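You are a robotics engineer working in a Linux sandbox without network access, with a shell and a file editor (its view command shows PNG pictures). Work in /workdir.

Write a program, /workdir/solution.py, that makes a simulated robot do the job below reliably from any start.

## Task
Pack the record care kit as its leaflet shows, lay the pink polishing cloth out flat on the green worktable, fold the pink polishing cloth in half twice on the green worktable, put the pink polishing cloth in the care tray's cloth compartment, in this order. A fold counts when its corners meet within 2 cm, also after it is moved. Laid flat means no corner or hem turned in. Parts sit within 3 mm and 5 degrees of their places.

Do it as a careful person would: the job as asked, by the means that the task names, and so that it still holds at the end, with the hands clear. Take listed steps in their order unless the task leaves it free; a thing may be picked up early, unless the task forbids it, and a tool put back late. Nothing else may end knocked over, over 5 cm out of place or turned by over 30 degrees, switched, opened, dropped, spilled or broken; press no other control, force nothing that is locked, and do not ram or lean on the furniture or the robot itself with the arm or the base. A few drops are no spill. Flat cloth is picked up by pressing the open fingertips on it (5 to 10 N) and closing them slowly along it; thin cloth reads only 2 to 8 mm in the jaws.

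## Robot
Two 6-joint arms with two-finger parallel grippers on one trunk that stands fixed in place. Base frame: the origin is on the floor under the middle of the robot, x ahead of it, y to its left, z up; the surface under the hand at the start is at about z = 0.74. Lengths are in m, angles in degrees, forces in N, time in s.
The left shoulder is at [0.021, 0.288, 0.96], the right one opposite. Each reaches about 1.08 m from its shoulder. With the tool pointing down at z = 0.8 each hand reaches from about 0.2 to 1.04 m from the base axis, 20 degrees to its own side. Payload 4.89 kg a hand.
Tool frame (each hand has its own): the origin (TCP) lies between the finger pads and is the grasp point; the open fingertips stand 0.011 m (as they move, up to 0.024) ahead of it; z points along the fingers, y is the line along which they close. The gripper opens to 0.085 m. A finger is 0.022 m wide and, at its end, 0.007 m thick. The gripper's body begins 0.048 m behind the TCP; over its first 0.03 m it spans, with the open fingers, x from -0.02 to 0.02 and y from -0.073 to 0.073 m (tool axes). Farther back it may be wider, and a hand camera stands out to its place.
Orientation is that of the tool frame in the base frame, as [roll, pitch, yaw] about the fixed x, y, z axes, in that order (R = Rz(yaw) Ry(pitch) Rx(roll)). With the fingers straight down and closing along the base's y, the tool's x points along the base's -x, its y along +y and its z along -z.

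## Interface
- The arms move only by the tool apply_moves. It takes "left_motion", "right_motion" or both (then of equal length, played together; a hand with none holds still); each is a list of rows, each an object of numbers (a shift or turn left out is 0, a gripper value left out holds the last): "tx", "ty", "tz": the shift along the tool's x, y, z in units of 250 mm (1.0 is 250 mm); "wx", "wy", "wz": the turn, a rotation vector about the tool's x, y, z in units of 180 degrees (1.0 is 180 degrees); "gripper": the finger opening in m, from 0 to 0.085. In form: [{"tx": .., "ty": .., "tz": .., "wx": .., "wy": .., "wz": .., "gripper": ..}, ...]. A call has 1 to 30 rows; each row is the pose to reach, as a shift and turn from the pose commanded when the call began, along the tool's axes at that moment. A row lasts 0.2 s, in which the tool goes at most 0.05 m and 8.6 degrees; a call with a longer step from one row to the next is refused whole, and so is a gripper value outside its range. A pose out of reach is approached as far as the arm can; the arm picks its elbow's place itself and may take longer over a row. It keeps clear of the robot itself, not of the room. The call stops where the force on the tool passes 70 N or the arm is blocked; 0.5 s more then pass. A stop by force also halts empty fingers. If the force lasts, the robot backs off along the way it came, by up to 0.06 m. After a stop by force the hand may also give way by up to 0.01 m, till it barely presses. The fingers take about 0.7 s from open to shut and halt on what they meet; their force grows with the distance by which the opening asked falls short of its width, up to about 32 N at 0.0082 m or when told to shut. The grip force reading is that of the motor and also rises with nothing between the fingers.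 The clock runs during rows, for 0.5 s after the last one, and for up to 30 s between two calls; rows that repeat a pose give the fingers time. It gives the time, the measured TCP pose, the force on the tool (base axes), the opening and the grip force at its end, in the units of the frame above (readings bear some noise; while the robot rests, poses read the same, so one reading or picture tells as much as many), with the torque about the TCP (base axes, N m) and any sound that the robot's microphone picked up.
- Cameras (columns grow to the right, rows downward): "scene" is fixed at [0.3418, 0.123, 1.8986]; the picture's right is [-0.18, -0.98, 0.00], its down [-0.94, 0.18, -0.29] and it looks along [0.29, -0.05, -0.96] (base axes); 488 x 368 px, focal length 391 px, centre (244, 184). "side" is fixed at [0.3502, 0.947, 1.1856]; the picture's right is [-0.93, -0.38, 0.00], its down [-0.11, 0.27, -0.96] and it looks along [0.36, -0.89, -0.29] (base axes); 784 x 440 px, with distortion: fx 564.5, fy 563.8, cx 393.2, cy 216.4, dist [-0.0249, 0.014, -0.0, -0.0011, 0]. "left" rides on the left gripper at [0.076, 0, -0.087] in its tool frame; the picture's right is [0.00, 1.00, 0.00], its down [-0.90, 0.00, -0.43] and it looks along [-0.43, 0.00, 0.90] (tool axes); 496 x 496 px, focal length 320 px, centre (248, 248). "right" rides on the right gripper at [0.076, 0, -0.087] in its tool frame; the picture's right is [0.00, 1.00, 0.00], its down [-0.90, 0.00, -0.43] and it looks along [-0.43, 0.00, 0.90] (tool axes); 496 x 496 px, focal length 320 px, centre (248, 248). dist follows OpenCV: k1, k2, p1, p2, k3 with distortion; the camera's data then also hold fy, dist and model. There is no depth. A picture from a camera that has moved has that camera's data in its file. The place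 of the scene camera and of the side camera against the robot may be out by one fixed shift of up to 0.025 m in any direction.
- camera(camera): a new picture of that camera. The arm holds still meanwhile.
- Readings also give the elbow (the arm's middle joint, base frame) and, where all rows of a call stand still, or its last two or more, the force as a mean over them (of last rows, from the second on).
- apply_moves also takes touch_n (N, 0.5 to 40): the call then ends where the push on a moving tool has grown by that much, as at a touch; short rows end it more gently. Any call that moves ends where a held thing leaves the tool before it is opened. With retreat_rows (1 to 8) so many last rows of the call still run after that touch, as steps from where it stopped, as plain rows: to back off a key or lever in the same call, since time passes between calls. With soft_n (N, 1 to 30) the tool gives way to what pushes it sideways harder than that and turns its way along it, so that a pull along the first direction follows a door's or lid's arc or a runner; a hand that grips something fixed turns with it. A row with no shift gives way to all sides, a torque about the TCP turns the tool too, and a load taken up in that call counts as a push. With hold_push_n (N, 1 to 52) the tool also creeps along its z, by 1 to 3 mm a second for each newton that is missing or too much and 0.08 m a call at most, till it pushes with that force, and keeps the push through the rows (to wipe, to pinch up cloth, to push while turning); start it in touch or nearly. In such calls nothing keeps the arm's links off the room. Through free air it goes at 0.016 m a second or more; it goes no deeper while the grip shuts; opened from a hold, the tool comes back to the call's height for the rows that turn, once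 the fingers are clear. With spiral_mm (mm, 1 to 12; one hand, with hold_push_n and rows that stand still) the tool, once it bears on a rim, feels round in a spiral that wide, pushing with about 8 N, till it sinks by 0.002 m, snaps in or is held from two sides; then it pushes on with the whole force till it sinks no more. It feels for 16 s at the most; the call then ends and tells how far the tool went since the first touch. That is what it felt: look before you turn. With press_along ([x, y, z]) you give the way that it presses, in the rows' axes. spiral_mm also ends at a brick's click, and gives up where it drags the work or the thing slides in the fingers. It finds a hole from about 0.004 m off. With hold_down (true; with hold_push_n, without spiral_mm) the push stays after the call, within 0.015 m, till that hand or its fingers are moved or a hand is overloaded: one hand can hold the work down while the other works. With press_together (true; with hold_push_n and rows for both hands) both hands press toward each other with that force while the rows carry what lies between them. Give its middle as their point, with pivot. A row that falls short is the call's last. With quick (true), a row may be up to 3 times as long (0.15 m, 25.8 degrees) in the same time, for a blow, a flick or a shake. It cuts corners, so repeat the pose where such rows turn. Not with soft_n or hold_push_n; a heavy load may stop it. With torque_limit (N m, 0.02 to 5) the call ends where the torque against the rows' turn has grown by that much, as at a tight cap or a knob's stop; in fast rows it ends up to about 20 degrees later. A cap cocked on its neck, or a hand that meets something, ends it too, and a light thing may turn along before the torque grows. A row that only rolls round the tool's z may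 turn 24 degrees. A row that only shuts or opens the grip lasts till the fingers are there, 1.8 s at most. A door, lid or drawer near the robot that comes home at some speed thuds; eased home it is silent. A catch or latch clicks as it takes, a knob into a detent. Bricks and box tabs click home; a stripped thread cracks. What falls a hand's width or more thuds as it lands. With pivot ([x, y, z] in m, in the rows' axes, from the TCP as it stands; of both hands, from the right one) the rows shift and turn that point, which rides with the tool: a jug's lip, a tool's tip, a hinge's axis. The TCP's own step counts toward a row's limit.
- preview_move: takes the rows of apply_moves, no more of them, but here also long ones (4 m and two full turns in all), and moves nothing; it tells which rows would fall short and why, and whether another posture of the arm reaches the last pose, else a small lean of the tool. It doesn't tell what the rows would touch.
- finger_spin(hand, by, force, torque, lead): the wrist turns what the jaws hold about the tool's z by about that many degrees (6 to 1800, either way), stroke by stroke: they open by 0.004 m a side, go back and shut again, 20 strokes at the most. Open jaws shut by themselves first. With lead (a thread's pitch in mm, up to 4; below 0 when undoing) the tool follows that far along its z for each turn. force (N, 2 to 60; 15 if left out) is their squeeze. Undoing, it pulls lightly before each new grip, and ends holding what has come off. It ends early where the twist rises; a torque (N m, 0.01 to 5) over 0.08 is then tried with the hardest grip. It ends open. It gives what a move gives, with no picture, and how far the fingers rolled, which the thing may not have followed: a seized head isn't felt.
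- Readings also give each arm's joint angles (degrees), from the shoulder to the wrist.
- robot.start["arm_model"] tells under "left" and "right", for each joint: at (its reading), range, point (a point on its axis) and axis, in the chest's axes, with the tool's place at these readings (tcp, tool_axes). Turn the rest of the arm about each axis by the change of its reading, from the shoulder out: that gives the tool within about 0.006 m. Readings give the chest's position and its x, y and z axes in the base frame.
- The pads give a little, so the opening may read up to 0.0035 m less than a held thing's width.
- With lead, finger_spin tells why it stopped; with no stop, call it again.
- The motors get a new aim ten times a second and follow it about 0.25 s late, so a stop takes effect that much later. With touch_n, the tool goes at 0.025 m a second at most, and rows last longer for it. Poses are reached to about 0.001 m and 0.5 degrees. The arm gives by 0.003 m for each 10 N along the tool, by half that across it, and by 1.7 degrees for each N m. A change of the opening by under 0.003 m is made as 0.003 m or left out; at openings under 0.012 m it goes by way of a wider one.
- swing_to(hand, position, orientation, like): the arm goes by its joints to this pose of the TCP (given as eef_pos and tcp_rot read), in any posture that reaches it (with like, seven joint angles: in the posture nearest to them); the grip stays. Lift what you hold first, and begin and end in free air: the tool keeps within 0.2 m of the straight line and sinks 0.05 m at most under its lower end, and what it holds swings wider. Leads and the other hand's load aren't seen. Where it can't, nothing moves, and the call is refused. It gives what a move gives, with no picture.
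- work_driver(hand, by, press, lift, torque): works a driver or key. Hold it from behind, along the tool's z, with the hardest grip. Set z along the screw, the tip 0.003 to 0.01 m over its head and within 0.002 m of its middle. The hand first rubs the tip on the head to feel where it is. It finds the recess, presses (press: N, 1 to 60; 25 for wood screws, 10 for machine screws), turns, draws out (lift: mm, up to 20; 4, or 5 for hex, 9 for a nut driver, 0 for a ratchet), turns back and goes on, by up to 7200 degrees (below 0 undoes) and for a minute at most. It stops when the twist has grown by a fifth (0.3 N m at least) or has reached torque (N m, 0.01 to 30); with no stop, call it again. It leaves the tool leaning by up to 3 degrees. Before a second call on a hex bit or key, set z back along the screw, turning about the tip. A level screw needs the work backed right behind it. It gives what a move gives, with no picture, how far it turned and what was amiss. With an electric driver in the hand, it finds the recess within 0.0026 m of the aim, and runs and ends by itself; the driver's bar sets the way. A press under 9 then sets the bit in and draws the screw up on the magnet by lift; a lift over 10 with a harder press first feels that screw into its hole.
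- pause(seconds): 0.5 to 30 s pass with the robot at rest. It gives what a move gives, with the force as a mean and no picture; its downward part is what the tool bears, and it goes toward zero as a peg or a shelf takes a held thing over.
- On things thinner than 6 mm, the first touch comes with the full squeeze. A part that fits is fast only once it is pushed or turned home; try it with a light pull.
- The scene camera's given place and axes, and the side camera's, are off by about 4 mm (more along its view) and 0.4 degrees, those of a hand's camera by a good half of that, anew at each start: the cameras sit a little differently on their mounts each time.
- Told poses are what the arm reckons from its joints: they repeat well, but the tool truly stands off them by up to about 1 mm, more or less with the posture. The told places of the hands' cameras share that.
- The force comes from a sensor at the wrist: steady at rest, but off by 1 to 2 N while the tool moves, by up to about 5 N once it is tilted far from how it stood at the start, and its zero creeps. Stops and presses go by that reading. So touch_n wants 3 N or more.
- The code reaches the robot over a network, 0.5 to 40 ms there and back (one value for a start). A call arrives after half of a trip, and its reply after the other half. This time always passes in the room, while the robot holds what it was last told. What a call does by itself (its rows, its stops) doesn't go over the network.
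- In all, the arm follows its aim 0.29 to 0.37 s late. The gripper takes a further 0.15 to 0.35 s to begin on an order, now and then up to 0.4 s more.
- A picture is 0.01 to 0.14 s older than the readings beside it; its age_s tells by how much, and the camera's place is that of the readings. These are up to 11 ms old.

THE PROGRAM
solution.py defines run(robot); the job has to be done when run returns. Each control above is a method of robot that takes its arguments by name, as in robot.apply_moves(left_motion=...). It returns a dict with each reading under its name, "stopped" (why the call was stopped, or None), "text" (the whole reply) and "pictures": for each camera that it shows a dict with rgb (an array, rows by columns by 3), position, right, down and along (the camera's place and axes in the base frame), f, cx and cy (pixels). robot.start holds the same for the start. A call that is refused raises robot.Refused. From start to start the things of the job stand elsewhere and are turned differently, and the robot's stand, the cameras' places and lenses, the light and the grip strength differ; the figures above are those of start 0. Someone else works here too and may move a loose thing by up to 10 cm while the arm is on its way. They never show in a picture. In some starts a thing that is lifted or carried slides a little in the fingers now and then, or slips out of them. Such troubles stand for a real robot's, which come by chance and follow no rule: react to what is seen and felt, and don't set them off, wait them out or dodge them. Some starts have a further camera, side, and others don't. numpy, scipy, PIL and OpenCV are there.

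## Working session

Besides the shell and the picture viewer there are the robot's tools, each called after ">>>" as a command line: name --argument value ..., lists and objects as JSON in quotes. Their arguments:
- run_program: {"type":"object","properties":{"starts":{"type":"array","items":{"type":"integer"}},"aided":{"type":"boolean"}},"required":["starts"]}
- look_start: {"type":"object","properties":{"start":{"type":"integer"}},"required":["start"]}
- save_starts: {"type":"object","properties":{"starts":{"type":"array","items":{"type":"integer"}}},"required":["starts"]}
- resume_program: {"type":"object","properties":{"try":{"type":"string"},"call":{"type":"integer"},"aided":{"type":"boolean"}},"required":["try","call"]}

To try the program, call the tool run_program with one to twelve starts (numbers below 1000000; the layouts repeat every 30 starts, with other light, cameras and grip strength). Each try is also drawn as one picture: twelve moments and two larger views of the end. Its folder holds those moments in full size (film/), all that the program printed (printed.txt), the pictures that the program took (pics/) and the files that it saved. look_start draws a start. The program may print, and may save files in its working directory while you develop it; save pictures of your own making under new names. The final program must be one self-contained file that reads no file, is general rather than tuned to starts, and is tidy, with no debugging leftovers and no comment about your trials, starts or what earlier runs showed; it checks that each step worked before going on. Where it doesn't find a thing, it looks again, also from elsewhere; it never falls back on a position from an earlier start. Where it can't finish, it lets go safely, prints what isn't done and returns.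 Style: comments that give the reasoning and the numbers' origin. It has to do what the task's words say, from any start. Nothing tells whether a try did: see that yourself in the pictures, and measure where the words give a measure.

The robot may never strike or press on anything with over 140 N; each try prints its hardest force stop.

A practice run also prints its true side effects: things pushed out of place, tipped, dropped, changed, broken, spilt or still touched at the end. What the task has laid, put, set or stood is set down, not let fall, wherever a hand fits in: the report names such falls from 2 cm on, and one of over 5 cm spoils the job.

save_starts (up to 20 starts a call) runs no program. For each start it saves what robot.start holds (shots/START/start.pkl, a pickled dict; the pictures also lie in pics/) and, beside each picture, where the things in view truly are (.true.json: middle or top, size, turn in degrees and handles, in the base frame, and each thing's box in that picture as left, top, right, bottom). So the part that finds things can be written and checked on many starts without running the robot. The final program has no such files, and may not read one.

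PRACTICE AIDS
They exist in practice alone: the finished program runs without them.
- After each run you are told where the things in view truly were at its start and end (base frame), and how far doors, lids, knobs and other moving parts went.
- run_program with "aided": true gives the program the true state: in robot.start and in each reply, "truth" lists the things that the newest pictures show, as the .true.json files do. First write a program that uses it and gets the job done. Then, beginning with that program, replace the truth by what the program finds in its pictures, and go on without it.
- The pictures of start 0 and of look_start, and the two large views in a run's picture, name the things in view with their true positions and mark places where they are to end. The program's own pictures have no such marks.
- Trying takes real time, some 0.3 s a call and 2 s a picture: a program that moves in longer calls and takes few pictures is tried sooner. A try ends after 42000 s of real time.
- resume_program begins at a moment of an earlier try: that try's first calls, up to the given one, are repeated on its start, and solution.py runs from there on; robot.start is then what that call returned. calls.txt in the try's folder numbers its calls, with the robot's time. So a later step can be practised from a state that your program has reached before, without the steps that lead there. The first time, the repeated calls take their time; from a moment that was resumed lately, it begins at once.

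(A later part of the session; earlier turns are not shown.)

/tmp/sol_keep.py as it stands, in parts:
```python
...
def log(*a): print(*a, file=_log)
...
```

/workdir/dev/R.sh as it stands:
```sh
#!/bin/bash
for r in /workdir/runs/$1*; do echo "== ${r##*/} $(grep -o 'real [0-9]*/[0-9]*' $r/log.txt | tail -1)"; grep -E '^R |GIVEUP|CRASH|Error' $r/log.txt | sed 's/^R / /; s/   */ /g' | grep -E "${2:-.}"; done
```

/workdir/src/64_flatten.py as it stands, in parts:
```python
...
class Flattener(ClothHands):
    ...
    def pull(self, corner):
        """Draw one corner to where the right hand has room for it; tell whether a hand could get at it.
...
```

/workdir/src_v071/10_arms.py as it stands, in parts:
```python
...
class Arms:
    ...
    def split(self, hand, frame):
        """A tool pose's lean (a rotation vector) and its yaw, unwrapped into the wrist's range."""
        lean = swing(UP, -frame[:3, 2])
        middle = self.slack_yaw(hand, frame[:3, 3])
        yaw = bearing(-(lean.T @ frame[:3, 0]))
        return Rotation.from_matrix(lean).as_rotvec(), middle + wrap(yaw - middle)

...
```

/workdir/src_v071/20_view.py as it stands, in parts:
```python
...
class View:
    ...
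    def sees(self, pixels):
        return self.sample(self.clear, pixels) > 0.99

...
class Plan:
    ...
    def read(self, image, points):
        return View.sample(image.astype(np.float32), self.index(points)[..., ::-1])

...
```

```bash
cd /workdir; cat dev/shim.py; cat dev/st2.py; cat dev/raw.py; tail -30 runs/072_start916/log.txt | cut -c1-200
```

```text
# ---- development shim (not part of the final program)
import time as _time, pickle as _pickle, os as _os
np.set_printoptions(precision=4, suppress=True, linewidth=220)
_log = open('log.txt', 'w', buffering=1)
def log(*a): print(*a, file=_log)
TRUTH = {}
class Spy:
    """Wraps the robot: logs calls, keeps the truth, saves pictures with their data."""
    def __init__(s, robot):
        s._r = robot; s.Refused = robot.Refused; s.n = 0; s.t0 = _time.time(); s.tag = ''
        s.start = dict(robot.start); s.note(robot.start); s.last = s.start; s.calls = 0
        if 'left_eef_pos' not in s.start:
            s.start.update(robot.pause(seconds=0.5))
        if 'arm_model' not in s.start:
            s.start['arm_model'] = {'left': {'point': [[0.06, 0.42, 0]]}, 'right': {'point': [[0.06, -0.42, 0]]}}
        s.meta = []
    def note(s, r):
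        for t in r.get('truth', []) or []: TRUTH[t['name']] = t
    def camera(s, camera):
        r = s._r.camera(camera=camera); s.note(r); s.calls += 1
        p = r['pictures'][camera]; s.n += 1
        _pickle.dump(dict(pic={k: (cv2.imencode('.png', v)[1] if k == 'rgb' else v) for k, v in p.items()}, camera=camera, truth=r.get('truth'), all=dict(TRUTH), tag=s.tag,
                          last={k: v for k, v in s.last.items() if k not in ('pictures', 'truth', 'text')}), open('v%03d.pkl' % s.n, 'wb'))
        log(' [%d] pic v%03d' % (s.calls, s.n), camera, s.tag)
        return r
    def preview_move(s, **kw):
        r = s._r.preview_move(**kw); s.calls += 1
        if any('fall short' in k for k in r): log(' [%d] preview' % s.calls, r['text'].replace('\n', ' | ')[:300])
        return r
    def __getattr__(s, name):
        f = getattr(s._r, name)
        def call(**kw):
            t0 = _time.time(); r = f(**kw); s.last = r; s.calls += 1
            hs = [h for h in HANDS if h + '_motion' in kw] or HANDS
            n = len(kw.get(hs[0] + '_motion', []))
            log(' [%d]' % s.calls, name[:5], n, {k: v for k, v in kw.items() if 'motion' not in k} or '', 'real %.0f/%.0f' % (_time.time() - t0, _time.time() - s.t0), 't', r.get('time'), r['stopped'] or '',
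                *[(h[0], r[h + '_eef_pos'], r[h + '_tcp_rot'], r[h + '_ft_force'], r[h + '_finger_gap']) for h in hs],
                *[l for l in r['text'].split('\n') if not l.startswith(('time', 'left', 'right', 'chest', 'truth'))])
            return r
        return call
import glob,re,sys,numpy as np
out=[]
for r in sorted(glob.glob('/workdir/runs/0[4-9]*')):
    try: L=open(r+'/log.txt').read().split('\n')
    except: continue
    n=r.split('/')[-1]
    if int(n[:3])<int(sys.argv[1]) or 'start' not in n: continue
    s=int(re.findall(r'start(\d+)',n)[0]); seq='';sees=[];pull=None;grip=None;pin=None
    for l in L:
        if l.startswith('CLOTH see'): sees.append((np.array([[float(x) for x in w.split(',')] for w in l.split()[2:6]]),float(l.split('open ')[1].split()[0])))
        if l.startswith('> pull') and not seq: pull=[float(x) for x in re.findall(r'-?\d+\.?\d*',l)]
        if l.startswith('  PINCH') and not seq: pin=l.split('->')[-1]
        if l.startswith('> spread'): seq+='S'
        if l.startswith('> smooth'): seq+='m'
        if l.startswith('> draw'): seq+='p'
        if l.startswith('  GRIP') and not grip: grip=' '.join(l.split()[1:3])
        if l.startswith('> fold_once'): seq+='F'; break
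    if not pull or len(sees)<2: continue
    d=np.linalg.norm(sees[0][0][:,:2]-1000*np.array(pull[:2]),axis=1)
    out.append((s%30,n[:3],'ang %3.0f ch %.2f corner %d d %2.0f z %2.0f gap%s open %.2f grip %-14s %s'%(pull[4],pull[5],d.argmin(),d.min(),sees[0][0][d.argmin(),2],pin,sees[1][1],grip,seq)))
seen={}
for o in sorted(out,key=lambda o:(o[0],-int(o[1]))):
    seen[o[0]]=seen.get(o[0],0)+1
    if seen[o[0]]<=(1 if o[2].endswith((' pSmF',' pSF')) else 3): print('%2d'%o[0],*o[1:])
"""raw.py cols RUN:n,n ... : raw pictures (CROP=x0,y0,x1,y1 SC=scale)"""
import sys,os; from util import *
ims=[];lab=[]; c=[int(x) for x in os.environ.get('CROP','0,0,784,496').split(',')]
for a in sys.argv[2:]:
    run,ns=a.split(':')
    for n in ns.split(','):
        im=load(f'/workdir/runs/{run.replace("_","_start") if "start" not in run else run}/v{int(n):03d}.pkl')['pic']['rgb'][c[1]:c[3],c[0]:c[2]]
        s=float(os.environ.get('SC',1)); ims.append(cv2.resize(im,None,fx=s,fy=s,interpolation=cv2.INTER_CUBIC if s>1 else cv2.INTER_AREA)); lab.append(f'{run} v{n}')
sheet(ims,int(sys.argv[1]),labels=lab)
 [214] apply 3  real 3/770 t 356.1  ('l', [0.5702, 0.2279, 0.7521], [180.0, 0.1, 176.4], [-2.4, 0.0, 7.9], 0.0857)
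 [215] apply 7  real 4/774 t 358.1  ('l', [0.5263, 0.2312, 0.7522], [180.0, 0.3, 176.4], [1.8, 0.0, 6.8], 0.0857)
 [216] apply 2  real 2/776 t 359.2  ('l', [0.5263, 0.2312, 0.7819], [180.0, 0.3, 176.4], [-0.4, -0.3, -1.0], 0.0851)
< smooth [-1. -0.],0.045 -> None
 [217] apply 3  real 1/777 t 360.4  ('l', [0.526, 0.231, 0.8904], [180.0, 0.4, 176.4], [-0.7, 0.0, -0.7], 0.0851)
 [218] apply 7 {'quick': True} real 2/778 t 362.5  ('l', [0.4213, 0.6198, 1.0198], [180.0, -0.2, 179.7], [0.1, -0.7, -0.2], 0.0851)
 [219] apply 9 {'quick': True} real 2/780 t 365.0  ('r', [0.676, 0.1825, 1.039], [179.9, -11.9, 65.0], [-0.2, 0.0, -0.2], 0.0851)
 [220] pic v040 right lay_flat:
CLOTH see 776,102,10 537,110,14 525,354,5 761,327,1 open 0.98 top 14 d 239 244 238 226 x 356 312
  OUT sides [257. 249. 245. 230.] span [259. 268.] area 0.981  True 524,355:0.72*2 777,98:0.56*0 534,100:0.50*1 781,323:0.37- 756,344:0.14-
> smooth [-0. -1.],0.045
 [221] apply 9 {'quick': True} real 2/783 t 367.5  ('r', [0.4502, -0.3003, 1.0198], [179.8, 0.0, 179.8], [-0.2, -0.1, -0.2], 0.0851)
 [222] apply 9 {'quick': True} real 2/785 t 369.9  ('l', [0.651, 0.1037, 0.8502], [-180.0, 0.0, 90.6], [-0.1, -0.4, -0.2], 0.0851)
 [223] apply 4  real 1/786 t 371.4  ('l', [0.6515, 0.1045, 0.7803], [179.9, 0.0, 90.7], [-0.2, -0.2, 0.3], 0.0851)
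 [224] apply 4  real 2/788 t 372.9  ('l', [0.651, 0.1033, 0.754], [179.9, 0.0, 90.7], [-0.3, 0.0, 0.3], 0.0851)
 [225] apply 3  real 3/791 t 374.1  ('l', [0.6509, 0.1034, 0.7524], [179.9, 0.0, 90.7], [-1.3, 0.1, 3.3], 0.0851)
 [226] apply 3  real 3/794 t 375.4  ('l', [0.651, 0.1033, 0.7523], [179.9, 0.0, 90.7], [-1.6, 0.4, 4.7], 0.0851)
 [227] apply 3  real 3/796 t 376.6  ('l', [0.651, 0.1033, 0.7522], [179.9, 0.0, 90.7], [-2.2, 0.7, 6.9], 0.0857)
 [228] apply 7  real 4/801 t 378.7  ('l', [0.6518, 0.0596, 0.7521], [179.9, -0.1, 90.7], [-0.6, 2.3, 6.1], 0.0857)
 [229] apply 2  real 2/802 t 379.7  ('l', [0.6519, 0.0592, 0.7825], [179.9, 0.0, 90.7], [-1.2, -0.1, -0.8], 0.0851)
< smooth [-0. -1.],0.045 -> None
 [230] apply 3  real 1/803 t 381.0  ('l', [0.6519, 0.0594, 0.8898], [179.8, 0.1, 90.7], [-0.6, -0.2, -0.6], 0.0851)
 [231] apply 10 {'quick': True} real 2/805 t 383.6  ('l', [0.4195, 0.6199, 1.0216], [179.9, 0.0, -180.0], [-0.4, -0.5, -0.6], 0.0851)
 [232] apply 8 {'quick': True} real 1/806 t 385.9  ('r', [0.6311, 0.1869, 1.0378], [-179.9, -11.9, 65.1], [-0.4, -0.4, -0.6], 0.0851)
 [233] pic v041 right lay_flat:
CLOTH see 776,61,11 538,70,14 527,314,5 762,291,1 open 0.98 top 14 d 238 244 236 231 x 355 315
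  OUT sides [255. 251. 244. 235.] span [261. 265.] area 0.988  True 526,315:0.72*2 777,57:0.52*0 535,59:0.49*1 782,286:0.38- 757,307:0.19-
GIVEUP dev time
 [234] pic v042 scene lay_flat:
CLOTH end 776,61,11 538,70,14 527,314,5 762,291,1 open 0.98 top 14 d 238 244 236 231 x 355 315
```

```bash
cd /workdir; for r in 072_start916 072_start917 071_start960 071_start970 071_start982; do echo $r $(grep -E 'pic v.*right lay_flat' runs/$r/log.txt | sed 's/.*pic v0*\([0-9]*\).*/\1/' | tr '\n' ' '); done; python dev/st2.py 55
```

```text
072_start916 22 25 26 27 28 31 32 35 38 39 40 41
072_start917 19 21 24 27 28 31 32 34 37 39
071_start960 20 23 26 27 28 31 32 35 36 37 40 41 55 57 59 62 64 66 69
071_start970 20 23 26 29 32 33 35 38 41 42 45 46 49 50 53 54 57 58
071_start982 20 23 25 28 29 32 33
 0 071 ang 107 ch 0.40 corner 3 d 14 z 32 gap 4.0; open 0.46 grip l:0/25 r:3/35  pSSmSmSmSmF
 1 070 ang  95 ch 0.41 corner 3 d  2 z  1 gap 2.3; open 0.60 grip l:1/22 r:2/15  pSpSmF
 2 071 ang 180 ch 0.00 corner 3 d 26 z  1 gap 2.8; open 0.79 grip l:1/8 r:2/3    pSmF
 2 059 ang 104 ch 0.45 corner 3 d  2 z  1 gap 2.3; open 0.82 grip l:0/33 r:3/38  pSppSm
 3 070 ang  99 ch 0.73 corner 3 d  4 z  1 gap 1.9; open 0.77 grip l:1/15 r:2/6   pSmF
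 4 070 ang  99 ch 0.74 corner 3 d  1 z  1 gap 2.4; open 0.73 grip l:2/22 r:3/2   pSmF
 5 071 ang  97 ch 0.67 corner 3 d  2 z  1 gap 2.0; open 0.81 grip l:1/16 r:2/15  pSF
 5 059 ang  95 ch 0.71 corner 3 d  1 z  1 gap 2.8; open 0.89 grip l:0/23 r:3/17  pSSm
 6 070 ang  99 ch 0.68 corner 3 d  2 z  1 gap 2.8; open 0.72 grip l:2/20 r:3/6   pSmF
 6 070 ang  98 ch 0.69 corner 3 d  4 z  1 gap 2.8; open 0.68 grip l:2/5 r:3/12   pSmmSmF
 6 068 ang  99 ch 0.68 corner 3 d  2 z  1 gap 2.8; open 0.72 grip l:2/10 r:3/9   pSmmSmF
 7 072 ang 102 ch 0.43 corner 3 d  1 z  1 gap 2.3; open 0.82 grip l:1/10 r:2/3   pmSF
 7 059 ang 104 ch 0.41 corner 3 d  1 z  1 gap 1.9; open 0.81 grip None           pmSpppSp
 7 058 ang 101 ch 0.39 corner 3 d  3 z  1 gap 2.6; open 0.83 grip l:1/15 r:2/3   pmSF
 8 071 ang 101 ch 0.66 corner 3 d  2 z  1 gap 2.3; open 0.83 grip l:1/13 r:2/8   pSmF
 8 059 ang 100 ch 0.73 corner 3 d  6 z  1 gap 3.7; open 0.65 grip l:2/8 r:3/13   pSSmS
 9 072 ang  92 ch 0.52 corner 3 d  3 z  1 gap 3.2; open 0.81 grip l:1/14 r:2/4   pSmF
10 071 ang 116 ch 0.24 corner 1 d 87 z  1 gap 2.9; open 0.31 grip l:3/14 r:2/45  pSSSSpSSmSmSmSmSmF
11 072 ang 100 ch 0.67 corner 3 d  1 z  1 gap 2.4; open 0.61 grip l:2/6 r:3/4    pSmF
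12 071 ang  98 ch 0.29 corner 3 d 22 z  1 gap 2.4; open 0.66 grip l:0/23 r:3/7   pSmmF
13 070 ang  97 ch 0.74 corner 3 d  1 z  1 gap 2.7; open 0.96 grip None           pmF
13 070 ang 100 ch 0.75 corner 3 d  2 z  1 gap 2.0; open 0.96 grip None           pmF
13 068 ang  98 ch 0.73 corner 3 d  1 z  1 gap 2.7; open 0.96 grip None           pmF
14 072 ang  92 ch 0.21 corner 3 d 26 z  1 gap 2.0; open 0.80 grip l:2/44 r:1/23  pSpSmF
15 071 ang  89 ch 0.36 corner 3 d 21 z  1 gap 2.4; open 0.80 grip l:1/14 r:2/0   pSmF
16 072 ang 180 ch 0.00 corner 3 d 33 z  1 gap 3.2; open 0.59 grip l:1/6 r:2/21   pSmmmpSSmmm
16 059 ang 180 ch 0.00 corner 3 d 34 z  1 gap 4.0; open 0.64 grip l:1/14 r:2/3   pmSS
17 072 ang 112 ch 0.40 corner 3 d 20 z  1 gap 2.5; open 0.36 grip l:2/32 r:3/26  pSSmSmpSp
17 071 ang 115 ch 0.36 corner 3 d 19 z  1 gap 2.9; open 0.36 grip l:2/31 r:3/1   pSmSmSmSmF
18 072 ang 102 ch 0.66 corner 3 d  0 z  1 gap 2.4; open 0.96 grip None           pmF
19 071 ang  99 ch 0.36 corner 3 d 17 z  1 gap 2.7; open 0.81 grip l:1/12 r:2/4   pSmF
20 070 ang  99 ch 0.79 corner 3 d  4 z  1 gap 3.2; open 0.62 grip l:1/16 r:2/1   pSmF
21 070 ang  97 ch 0.70 corner 3 d  1 z  1 gap 2.7; open 0.80 grip l:1/17 r:2/8   pSmF
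22 071 ang 124 ch 0.44 corner 3 d 16 z  1 gap 3.2; open 0.71 grip l:3/25 r:2/14  pSppSmSmF
23 072 ang  97 ch 0.66 corner 3 d  1 z  1 gap 2.4; open 0.80 grip l:1/6 r:2/21   pSmF
24 072 ang 115 ch 0.24 corner 3 d 16 z  1 gap 2.5; open 0.79 grip l:1/14 r:2/5   pSmF
25 071 ang  97 ch 0.68 corner 3 d  4 z  1 gap 2.7; open 0.79 grip l:1/15 r:2/2   pSmF
26 072 ang  89 ch 0.53 corner 3 d 15 z  1 gap 2.3; open 0.80 grip l:1/14 r:2/5   pSmF
27 072 ang  98 ch 0.59 corner 3 d  1 z  2 gap 2.7; open 0.80 grip l:1/13 r:2/7   pSmmF
28 071 ang  98 ch 0.65 corner 3 d  1 z  1 gap 1.5; open 0.70 grip l:0/4 r:3/6    pSmF
29 072 ang  98 ch 0.59 corner 3 d  1 z  1 gap 2.3; open 0.81 grip l:1/13 r:2/2   pSmmF
```

```bash
cd /workdir/dev; SPAN=0.36 python tv.py 4 072_start916:22,25,26,28 072_start917:19,21,24,27 071_start960:20,23,26,27
```

```text
(no output)
```

View /tmp/m.png

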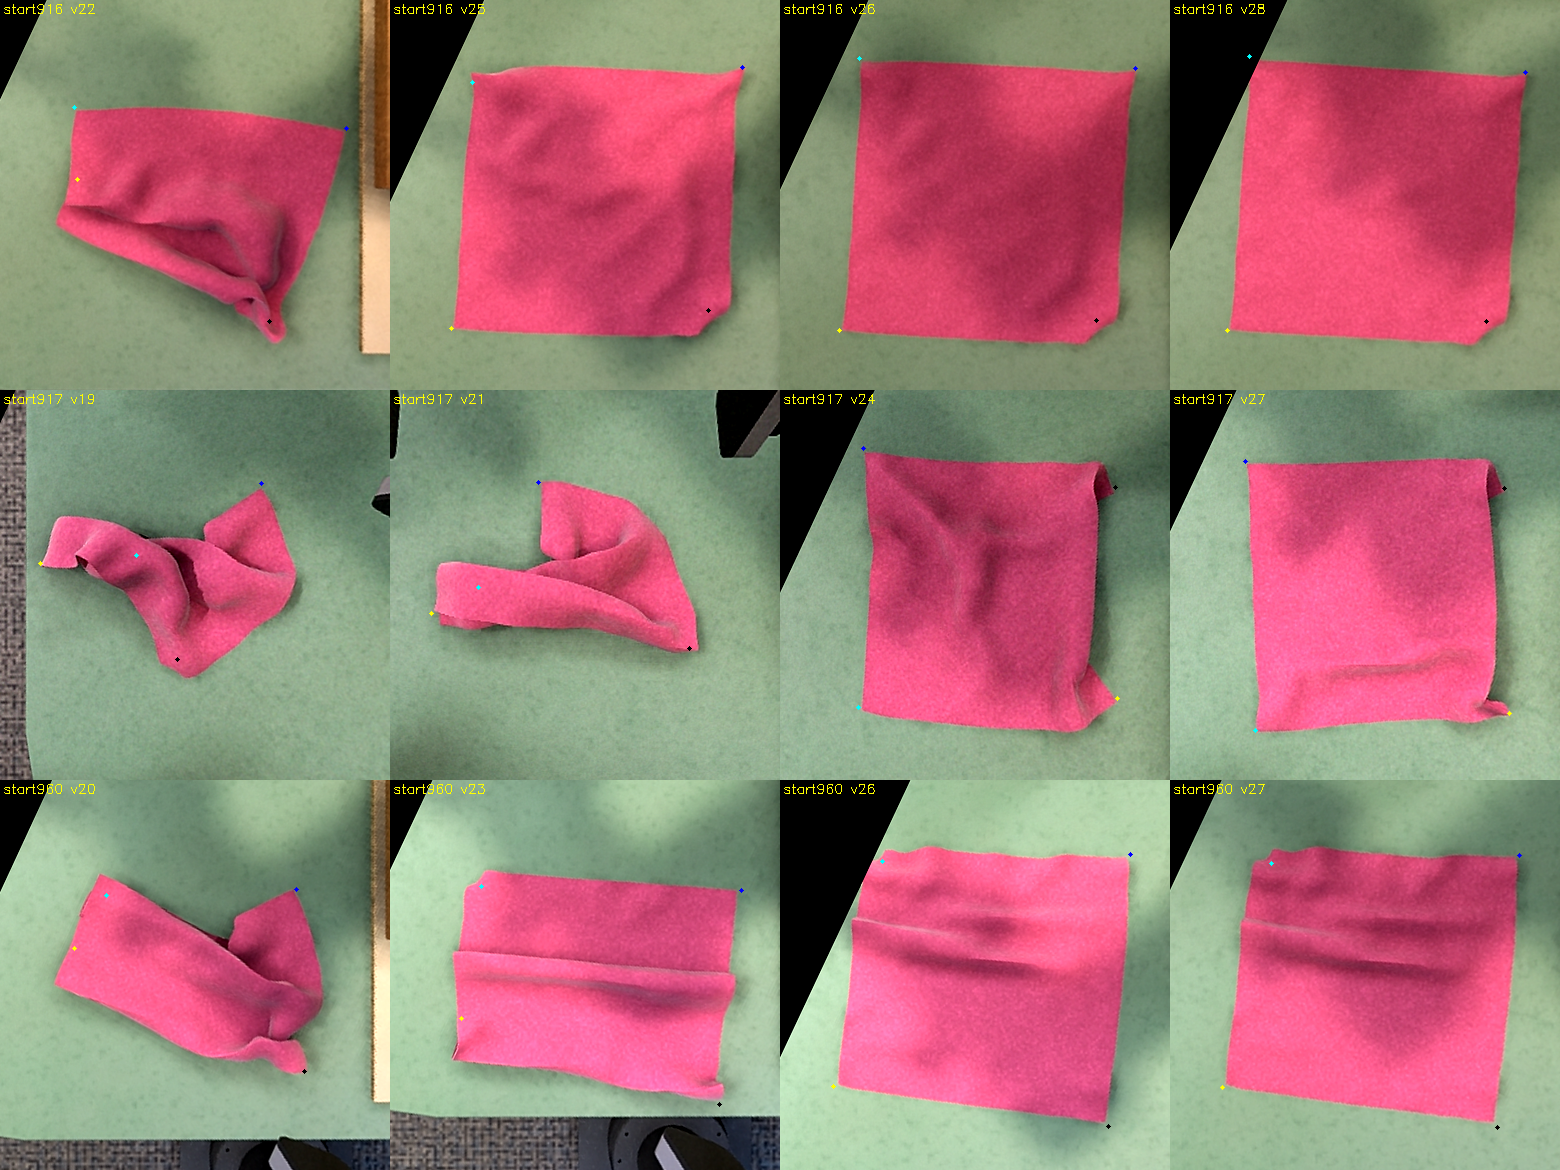

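```bash
cd /workdir; for r in 072_start916 072_start917 071_start960 071_start970 071_start982 071_start962 072_start924 072_start914; do echo $r $(grep -E 'pic v|> pull' runs/$r/log.txt | grep -B1 -m1 '> pull' | head -1 | sed 's/.*pic v0*\([0-9]*\).*/\1/' | tr '\n' ' '); done; grep -n 'pic v' runs/072_start916/log.txt | sed -n 15,26p
```

```text
072_start916 20
072_start917 19
071_start960 18
071_start970 18
071_start982 18
071_start962 18
072_start924 18
072_start914 18
59: [52] pic v015 right pack:blue bottle,2
64: [57] pic v016 right pack:blue bottle,2
70: [60] pic v017 left 
72: [62] pic v018 left 
74: [64] pic v019 left 
78: [66] pic v020 left lay_flat:
91: [73] pic v021 scene draw:left,35.9,False
100: [79] pic v022 right lay_flat:
116: [90] pic v023 side spread:{left,right},{left,right
122: [93] pic v024 scene spread:{left,right},{left,right
130: [99] pic v025 right lay_flat:
147: [112] pic v026 right lay_flat:
```

```bash
cd /workdir/dev; SPAN=0.32 python tv.py 4 072_start916:20 072_start917:19 071_start960:18 071_start970:18 071_start982:18 071_start962:18 072_start924:18 072_start914:18 071_start970:20,23 071_start982:20,23
```

```text
(no output)
```

View /tmp/m.png

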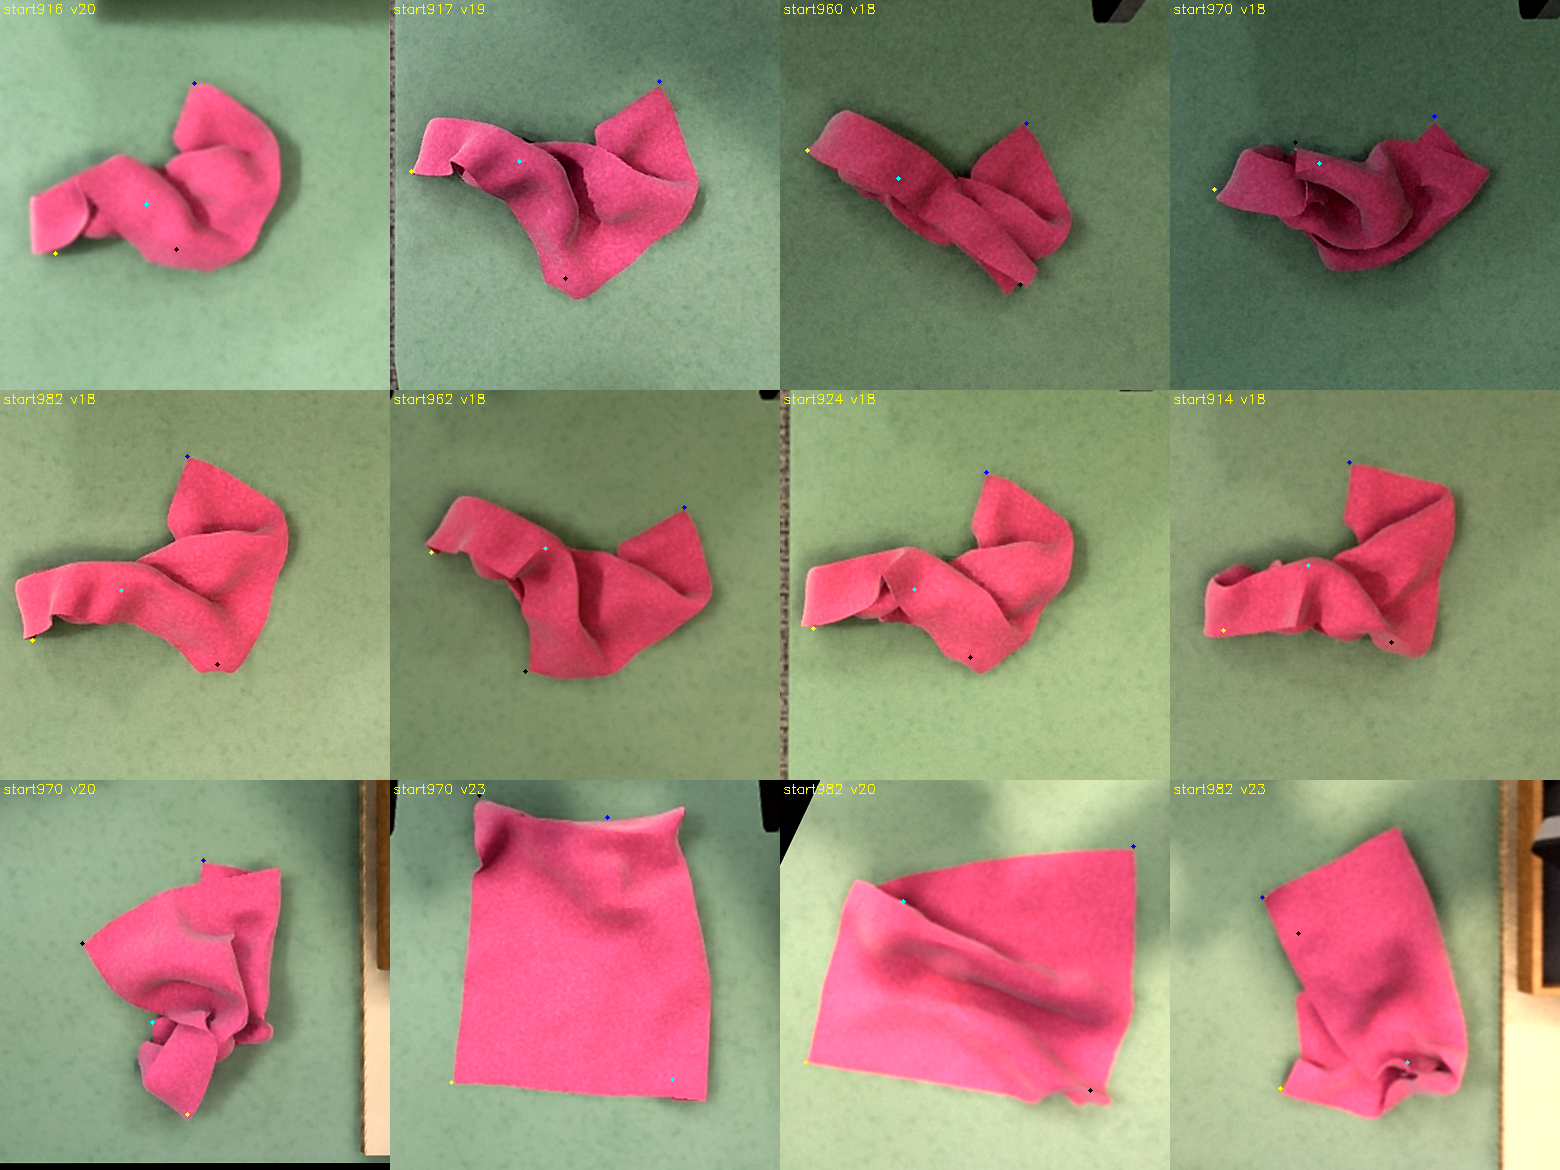

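```bash
cd /workdir; cat > dev/st3.py <<'E'
import glob,re,sys,numpy as np
out={}
for r in sorted(glob.glob('/workdir/runs/0[4-9]*')):
    try: L=open(r+'/log.txt').read().split('\n')
    except: continue
    n=r.split('/')[-1]
    if int(n[:3])<int(sys.argv[1]) or 'start' not in n: continue
    s=int(re.findall(r'start(\d+)',n)[0]); sees=[];pull=None;spot=None;seq='';hang=None
    for l in L:
        if l.startswith('SPOT'): spot=[float(x) for x in re.findall(r'-?\d+\.?\d*',l)]
        if l.startswith('CLOTH see'): sees.append((np.array([[float(x) for x in w.split(',')] for w in l.split()[2:6]]),float(l.split('open ')[1].split()[0])))
        if l.startswith('> pull') and not seq: pull=[float(x) for x in re.findall(r'-?\d+\.?\d*',l)]
        if l.startswith('> spread'): seq+='S'
        if l.startswith('> smooth'): seq+='m'
        if l.startswith('> draw'):
            seq+='p'; hang=hang or l.split(',')[-1]
        if l.startswith('> fold_once'): seq+='F'; break
    if not pull or len(sees)<2: continue
    land=np.array(spot[:2])-[.1,.09]; away=land-pull[:2]; b=lambda v:np.degrees(np.arctan2(v[1],v[0]))
    out[s%30]=(n[:3],'tip %.2f,%.2f land %.2f,%.2f far %.2f run %3.0f out %4.0f turn %4.0f hang %s ang %3.0f open %.2f %s'%(*pull[:2],*land,spot[2],1000*np.hypot(*away),b(pull[2:4]),(b(away)-b(pull[2:4])+180)%360-180,hang,pull[4],sees[1][1],seq))
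for k in sorted(out): print('%2d'%k,*out[k])
E
python dev/st3.py 66
```

```text
 0 071 tip 0.69,0.25 land 0.48,0.11 far 0.98 run 255 out  167 turn   45 hang False ang 107 open 0.46 pSSmSmSmSmF
 1 070 tip 0.66,0.34 land 0.48,0.11 far 0.98 run 286 out  150 turn   81 hang False ang  97 open 0.81 pSmF
 2 071 tip 0.72,0.38 land 0.53,0.16 far 1.03 run 293 out  167 turn   62 hang False ang 180 open 0.79 pSmF
 3 070 tip 0.64,0.42 land 0.48,0.16 far 0.98 run 309 out  166 turn   72 hang False ang  99 open 0.77 pSmF
 4 070 tip 0.55,0.40 land 0.48,0.21 far 0.88 run 200 out  172 turn   78 hang False ang  98 open 0.67 pSmF
 5 071 tip 0.55,0.34 land 0.48,0.16 far 0.88 run 193 out -179 turn   67 hang False ang  97 open 0.81 pSF
 6 070 tip 0.55,0.36 land 0.48,0.11 far 0.82 run 261 out  166 turn   89 hang False ang  98 open 0.68 pSmmSmF
 7 072 tip 0.76,0.38 land 0.48,0.21 far 0.97 run 327 out -175 turn   26 hang False ang 102 open 0.82 pmSF
 8 071 tip 0.58,0.34 land 0.48,0.11 far 0.88 run 250 out  153 turn   94 hang False ang 101 open 0.83 pSmF
 9 072 tip 0.55,0.28 land 0.48,0.06 far 0.89 run 226 out -178 turn   71 hang False ang  92 open 0.81 pSmF
10 071 tip 0.69,0.33 land 0.48,0.05 far 0.94 run 342 out  152 turn   81 hang False ang 116 open 0.31 pSSSSpSSmSmSmSmSmF
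11 072 tip 0.53,0.33 land 0.48,0.05 far 0.90 run 277 out  171 turn   90 hang False ang 100 open 0.61 pSmF
12 071 tip 0.46,0.36 land 0.48,0.16 far 0.82 run 203 out -170 turn   88 hang False ang  98 open 0.66 pSmmF
13 070 tip 0.58,0.27 land 0.48,0.06 far 0.94 run 235 out  174 turn   71 hang False ang 100 open 0.96 pmF
14 072 tip 0.62,0.27 land 0.48,0.11 far 0.89 run 208 out -149 turn   17 hang False ang  92 open 0.80 pSpSmF
15 071 tip 0.61,0.26 land 0.48,0.07 far 0.94 run 232 out -174 turn   50 hang False ang  89 open 0.80 pSmF
16 072 tip 0.84,0.34 land 0.52,0.11 far 1.03 run 392 out -160 turn   16 hang False ang 180 open 0.59 pSmmmpSSmmm
17 072 tip 0.46,0.32 land 0.48,0.06 far 0.82 run 256 out -176 turn   91 hang False ang 112 open 0.36 pSSmSmpSp
18 072 tip 0.59,0.28 land 0.49,0.11 far 0.88 run 206 out -158 turn   38 hang False ang 102 open 0.96 pmF
19 071 tip 0.62,0.43 land 0.48,0.22 far 0.94 run 250 out -178 turn   54 hang False ang  99 open 0.81 pSmF
20 070 tip 0.67,0.38 land 0.53,0.11 far 1.03 run 312 out  164 turn   77 hang False ang 100 open 0.78 pSmF
21 070 tip 0.68,0.36 land 0.48,0.16 far 0.97 run 283 out  160 turn   65 hang False ang  97 open 0.80 pSmF
22 071 tip 0.68,0.30 land 0.48,0.11 far 0.94 run 274 out -150 turn   13 hang False ang 124 open 0.71 pSppSmSmF
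23 072 tip 0.65,0.24 land 0.48,0.01 far 0.90 run 287 out  165 turn   70 hang False ang  97 open 0.80 pSmF
24 072 tip 0.62,0.31 land 0.48,0.06 far 0.94 run 284 out -174 turn   54 hang False ang 115 open 0.79 pSmF
25 071 tip 0.60,0.38 land 0.48,0.11 far 0.94 run 295 out  177 turn   68 hang False ang  97 open 0.79 pSmF
26 072 tip 0.54,0.31 land 0.48,0.05 far 0.90 run 258 out  160 turn   97 hang False ang  89 open 0.80 pSmF
27 072 tip 0.59,0.34 land 0.48,0.11 far 0.94 run 257 out  159 turn   84 hang False ang  98 open 0.80 pSmmF
28 071 tip 0.67,0.34 land 0.48,0.17 far 0.94 run 255 out -153 turn   16 hang False ang  98 open 0.70 pSmF
29 072 tip 0.58,0.29 land 0.48,0.01 far 0.90 run 295 out  161 turn   89 hang False ang  98 open 0.81 pSmmF
```

```bash
cd /workdir; cat > dev/st4.py <<'E'
import glob,re,sys,numpy as np
rows=[]
for r in sorted(glob.glob('/workdir/runs/0[5-9]*')):
    try: L=open(r+'/log.txt').read().split('\n')
    except: continue
    n=r.split('/')[-1]
    if int(n[:3])<int(sys.argv[1]) or 'start' not in n: continue
    seq='';flat=None;strip=None;f=False;last=None;q=''
    for i,l in enumerate(L):
        if l.startswith('CLOTH see'):
            C=np.array([[float(x) for x in w.split(',')] for w in l.split()[2:6]])
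            if f and strip is None: strip=C
            if not f: last=C,L[i+1]
        if not f:
            if l.startswith('> spread'): seq+='S'
            if l.startswith('> smooth'): seq+='m'
            if l.startswith('> draw'): seq+='p'
        if l.startswith('> fold_once'): f=True
        if l.startswith('R quarter') and not q: q=re.search(r'err \d+',l)[0]
    if strip is None: continue
    s=int(re.findall(r'start(\d+)',n)[0]); C=strip; d=[np.linalg.norm(C[i]-C[(i+1)%4]) for i in range(4)]; k=int(d[0]+d[2]>d[1]+d[3]); F=last[0]
    tips={}
    for m in re.finditer(r'(\d+),(-?\d+):[\d.]+\*(\d)',last[1]): tips.setdefault(int(m[3]),np.array([float(m[1]),float(m[2])]))
    seen=np.hypot(*(tips[0]-tips[2]))-np.hypot(*(tips[1]-tips[3])) if len(tips)==4 else np.nan
    rows.append((abs(seen) if seen==seen else 99,'%s %2d %-12s seen %4.0f true %4.0f off %2.0f %2.0f %s'%(n[:3],s%30,seq,seen,np.linalg.norm(F[0]-F[2])-np.linalg.norm(F[1]-F[3]),d[k],d[k+2],q)))
for r in sorted(rows): print(r[1])
E
python dev/st4.py 66
```

```text
068  1 pS           seen   -0 true   -1 off  5  2 
067  1 pSm          seen    1 true   -1 off  3  2 
070 21 pSm          seen    1 true    0 off  3  2 
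071 17 pSmSmSmSm    seen   -1 true    1 off  2 22 err 27
070  1 pSpSm        seen   -1 true   -0 off  5  2 
066 20 pSm          seen    1 true    2 off  6  3 
068 21 pSm          seen    2 true    0 off  5  3 
070  1 pSm          seen    2 true    3 off  4  2 
070  4 pSm          seen    2 true    3 off  4  2 
070 20 pSm          seen    2 true    4 off  6  4 
066  3 pSm          seen    2 true    2 off  7  3 
068  1 pSm          seen    2 true   -1 off  4  2 
071  8 pSm          seen    2 true    8 off  9  6 err 16
066 21 pSm          seen    2 true    0 off  4  2 
070  3 pSm          seen    3 true    2 off  5  3 
068  3 pSm          seen    3 true    1 off  6  4 
068  6 pSmmSm       seen    3 true    1 off  2  2 
070  6 pSmmSm       seen    3 true    1 off  5  5 
071 15 pSm          seen    3 true    5 off  4  5 err 20
071  0 pSSmSmSmSm   seen    3 true    2 off 25  3 err 24
072  7 pmS          seen    3 true    4 off  4  4 err 11
067  4 pSm          seen    3 true    4 off  3  2 
067  1 pSm          seen    4 true    1 off  5  3 
070 20 pSm          seen    4 true   -1 off 10  4 
072 27 pSmm         seen    4 true    2 off  6  2 err 11
067  3 pSm          seen    4 true    2 off  4  2 
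072 24 pSm          seen    4 true    4 off  5  5 err 13
072  9 pSm          seen    4 true    4 off  4  2 err 13
072 29 pSmm         seen    4 true    2 off  4  2 err 12
066  1 pSmm         seen    4 true    7 off  5  3 
071 25 pSm          seen    4 true    4 off  4  3 err 21
068  6 pSm          seen    5 true    4 off  7  5 
068 20 pS           seen    5 true    4 off  9  3 
068 20 pSm          seen    5 true    7 off  9  4 
067 21 pSm          seen    5 true    4 off  5  2 
072 14 pSpSm        seen    5 true    5 off  9  6 err 14
072 11 pSm          seen    6 true    8 off  6  2 err 9
071 19 pSm          seen    6 true    5 off  7  3 err 18
066  1 pSmm         seen    6 true    5 off  3  5 
071  2 pSm          seen    6 true    6 off  6  4 err 18
072 26 pSm          seen    6 true    2 off  4  3 err 16
066  4 pSm          seen    6 true    4 off  5  2 
066  6 pS           seen    6 true    6 off  7  4 
066  4 pSmSm        seen    6 true    1 off  2  8 
068  4 pSm          seen    6 true    9 off  9  5 
067 20 pSm          seen    6 true    6 off  7  4 
071 22 pSppSmSm     seen    7 true    5 off  5 21 err 21
066 20 pSm          seen    7 true    7 off  8  5 
067  4 pSm          seen    7 true    8 off  5  1 
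066  6 pSm          seen    7 true    8 off  6  2 
071 28 pSm          seen    8 true   12 off 11  7 err 21
068  4 pSm          seen    8 true   11 off 10  8 
067  6 pSm          seen    9 true    7 off  5  2 
071 12 pSmm         seen    9 true    7 off 12  4 err 14
067  6 pSm          seen    9 true    9 off  6  1 
067 20 pSm          seen   10 true   10 off  5  3 
072 23 pSm          seen   10 true    9 off  7  4 err 13
070  6 pSm          seen   11 true   10 off  6  2 
071  5 pS           seen   11 true   11 off  8  7 err 20
068 13 pm           seen   13 true   14 off 12  5 
070 13 pm           seen   13 true   14 off 13  5 
067 13 pm           seen   13 true   14 off 14  6 
067 13 pm           seen   13 true   15 off 13  7 
068 13 pm           seen   13 true   15 off 14  7 
070  4 pSm          seen   13 true   14 off  7  3 
070 13 pm           seen   14 true   14 off 13  7 
066 13 pm           seen   14 true   15 off 15  7 
072 18 pm           seen   17 true   17 off 14  7 err 51
066 13 pS           seen   17 true   16 off  7  5 
071 10 pSSSSpSSmSmSmSmSm seen  nan true   25 off  9 35 err 27
```

```bash
cd /workdir; for b in 071 072; do dev/R.sh $b 'arch|quarter' | tr '\n' ' ' | sed 's/== /\n/g' | sed 's/| al[^|]*|/ /g; s/real [0-9/]*//g; s/spans//g' | cut -c1-220; done
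```

```text
071_start960   raise_arch [ 2. -13.] gap 3.6  clamp_arch True 4.4  quarter True v49   err 24  [132.7 135.8]  
071_start962   raise_arch [ 3. -12.] gap 4.4  clamp_arch True 4.4  quarter True v32   err 18  [132.2 133.9]  
071_start965   raise_arch [ 1. -13.] gap 3.6  clamp_arch True 4.4  quarter False v31   err 20  [132. 140.4]  
071_start968   raise_arch [ 3. -12.] gap 3.2  clamp_arch True 4.0  quarter True v34   err 16  [133.2 134.7]  
071_start970   raise_arch [ 2. -10.] gap 4.0  clamp_arch True 4.4  quarter True v66   err 27  [133.9 135.1]  
071_start972   raise_arch [ 2. -11.] gap 3.6  clamp_arch True 4.4  quarter True v36   err 14  [133.2 135.7]  
071_start975   raise_arch [ 3. -13.] gap 3.2  clamp_arch True 4.0  quarter True v33   err 20  [133.4 135. ]  
071_start977   raise_arch [ 2. -12.] gap 3.2  clamp_arch True 4.0  quarter True v44   err 27  [130.2 135.5]  
071_start979   raise_arch [ 3. -11.] gap 3.1  clamp_arch True 4.4  quarter True v33   err 18  [133. 135.9]  
071_start982   raise_arch [ 5. -12.] gap 3.2  clamp_arch True 4.0  quarter True v41   err 21  [131.5 133.3]  
071_start985   raise_arch [ 2. -13.] gap 3.4  clamp_arch True 4.2  quarter True v33   err 21  [133.7 135.7]  
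071_start988   raise_arch [ 3. -12.] gap 3.1  clamp_arch True 4.0  quarter True v32   err 21  [133.4 136.2]  

072_start907   raise_arch [ 2. -12.] gap 3.9  clamp_arch True 4.3  quarter True v33   err 11  [133.1 133.9]  
072_start909   raise_arch [ 3. -11.] gap 4.1  clamp_arch True 4.3  quarter True v33   err 13  [134.2 134.4]  
072_start911   raise_arch [ 5. -11.] gap 3.8  clamp_arch True 4.9  quarter True v33   err 9  [131.4 134.9]  
072_start914   raise_arch [ 1. -12.] gap 3.2  clamp_arch True 4.1  quarter True v35   err 14  [133.5 133.7]  
072_start916  
072_start917  
072_start918   raise_arch [ -5. -11.] gap 2.4  clamp_arch True 2.0  quarter False v30   err 51  [129.3 154.8]  
072_start923   raise_arch [ 1. -13.] gap 3.6  clamp_arch True 4.3  quarter True v34   err 13  [133.6 134.9]  
072_start924   raise_arch [ 2. -11.] gap 3.6  clamp_arch True 5.0  quarter True v33   err 13  [131.9 134.7]  
072_start926   raise_arch [ 4. -11.] gap 3.5  clamp_arch True 4.1  quarter True v35   err 16  [133.4 136. ]  
072_start927   raise_arch [ 2. -13.] gap 3.2  clamp_arch True 4.5  quarter True v35   err 11  [131.3 134.5]  
072_start929   raise_arch [ 3. -12.] gap 3.0  clamp_arch True 4.2  quarter True v34   err 12  [134.5 135.8]  
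```

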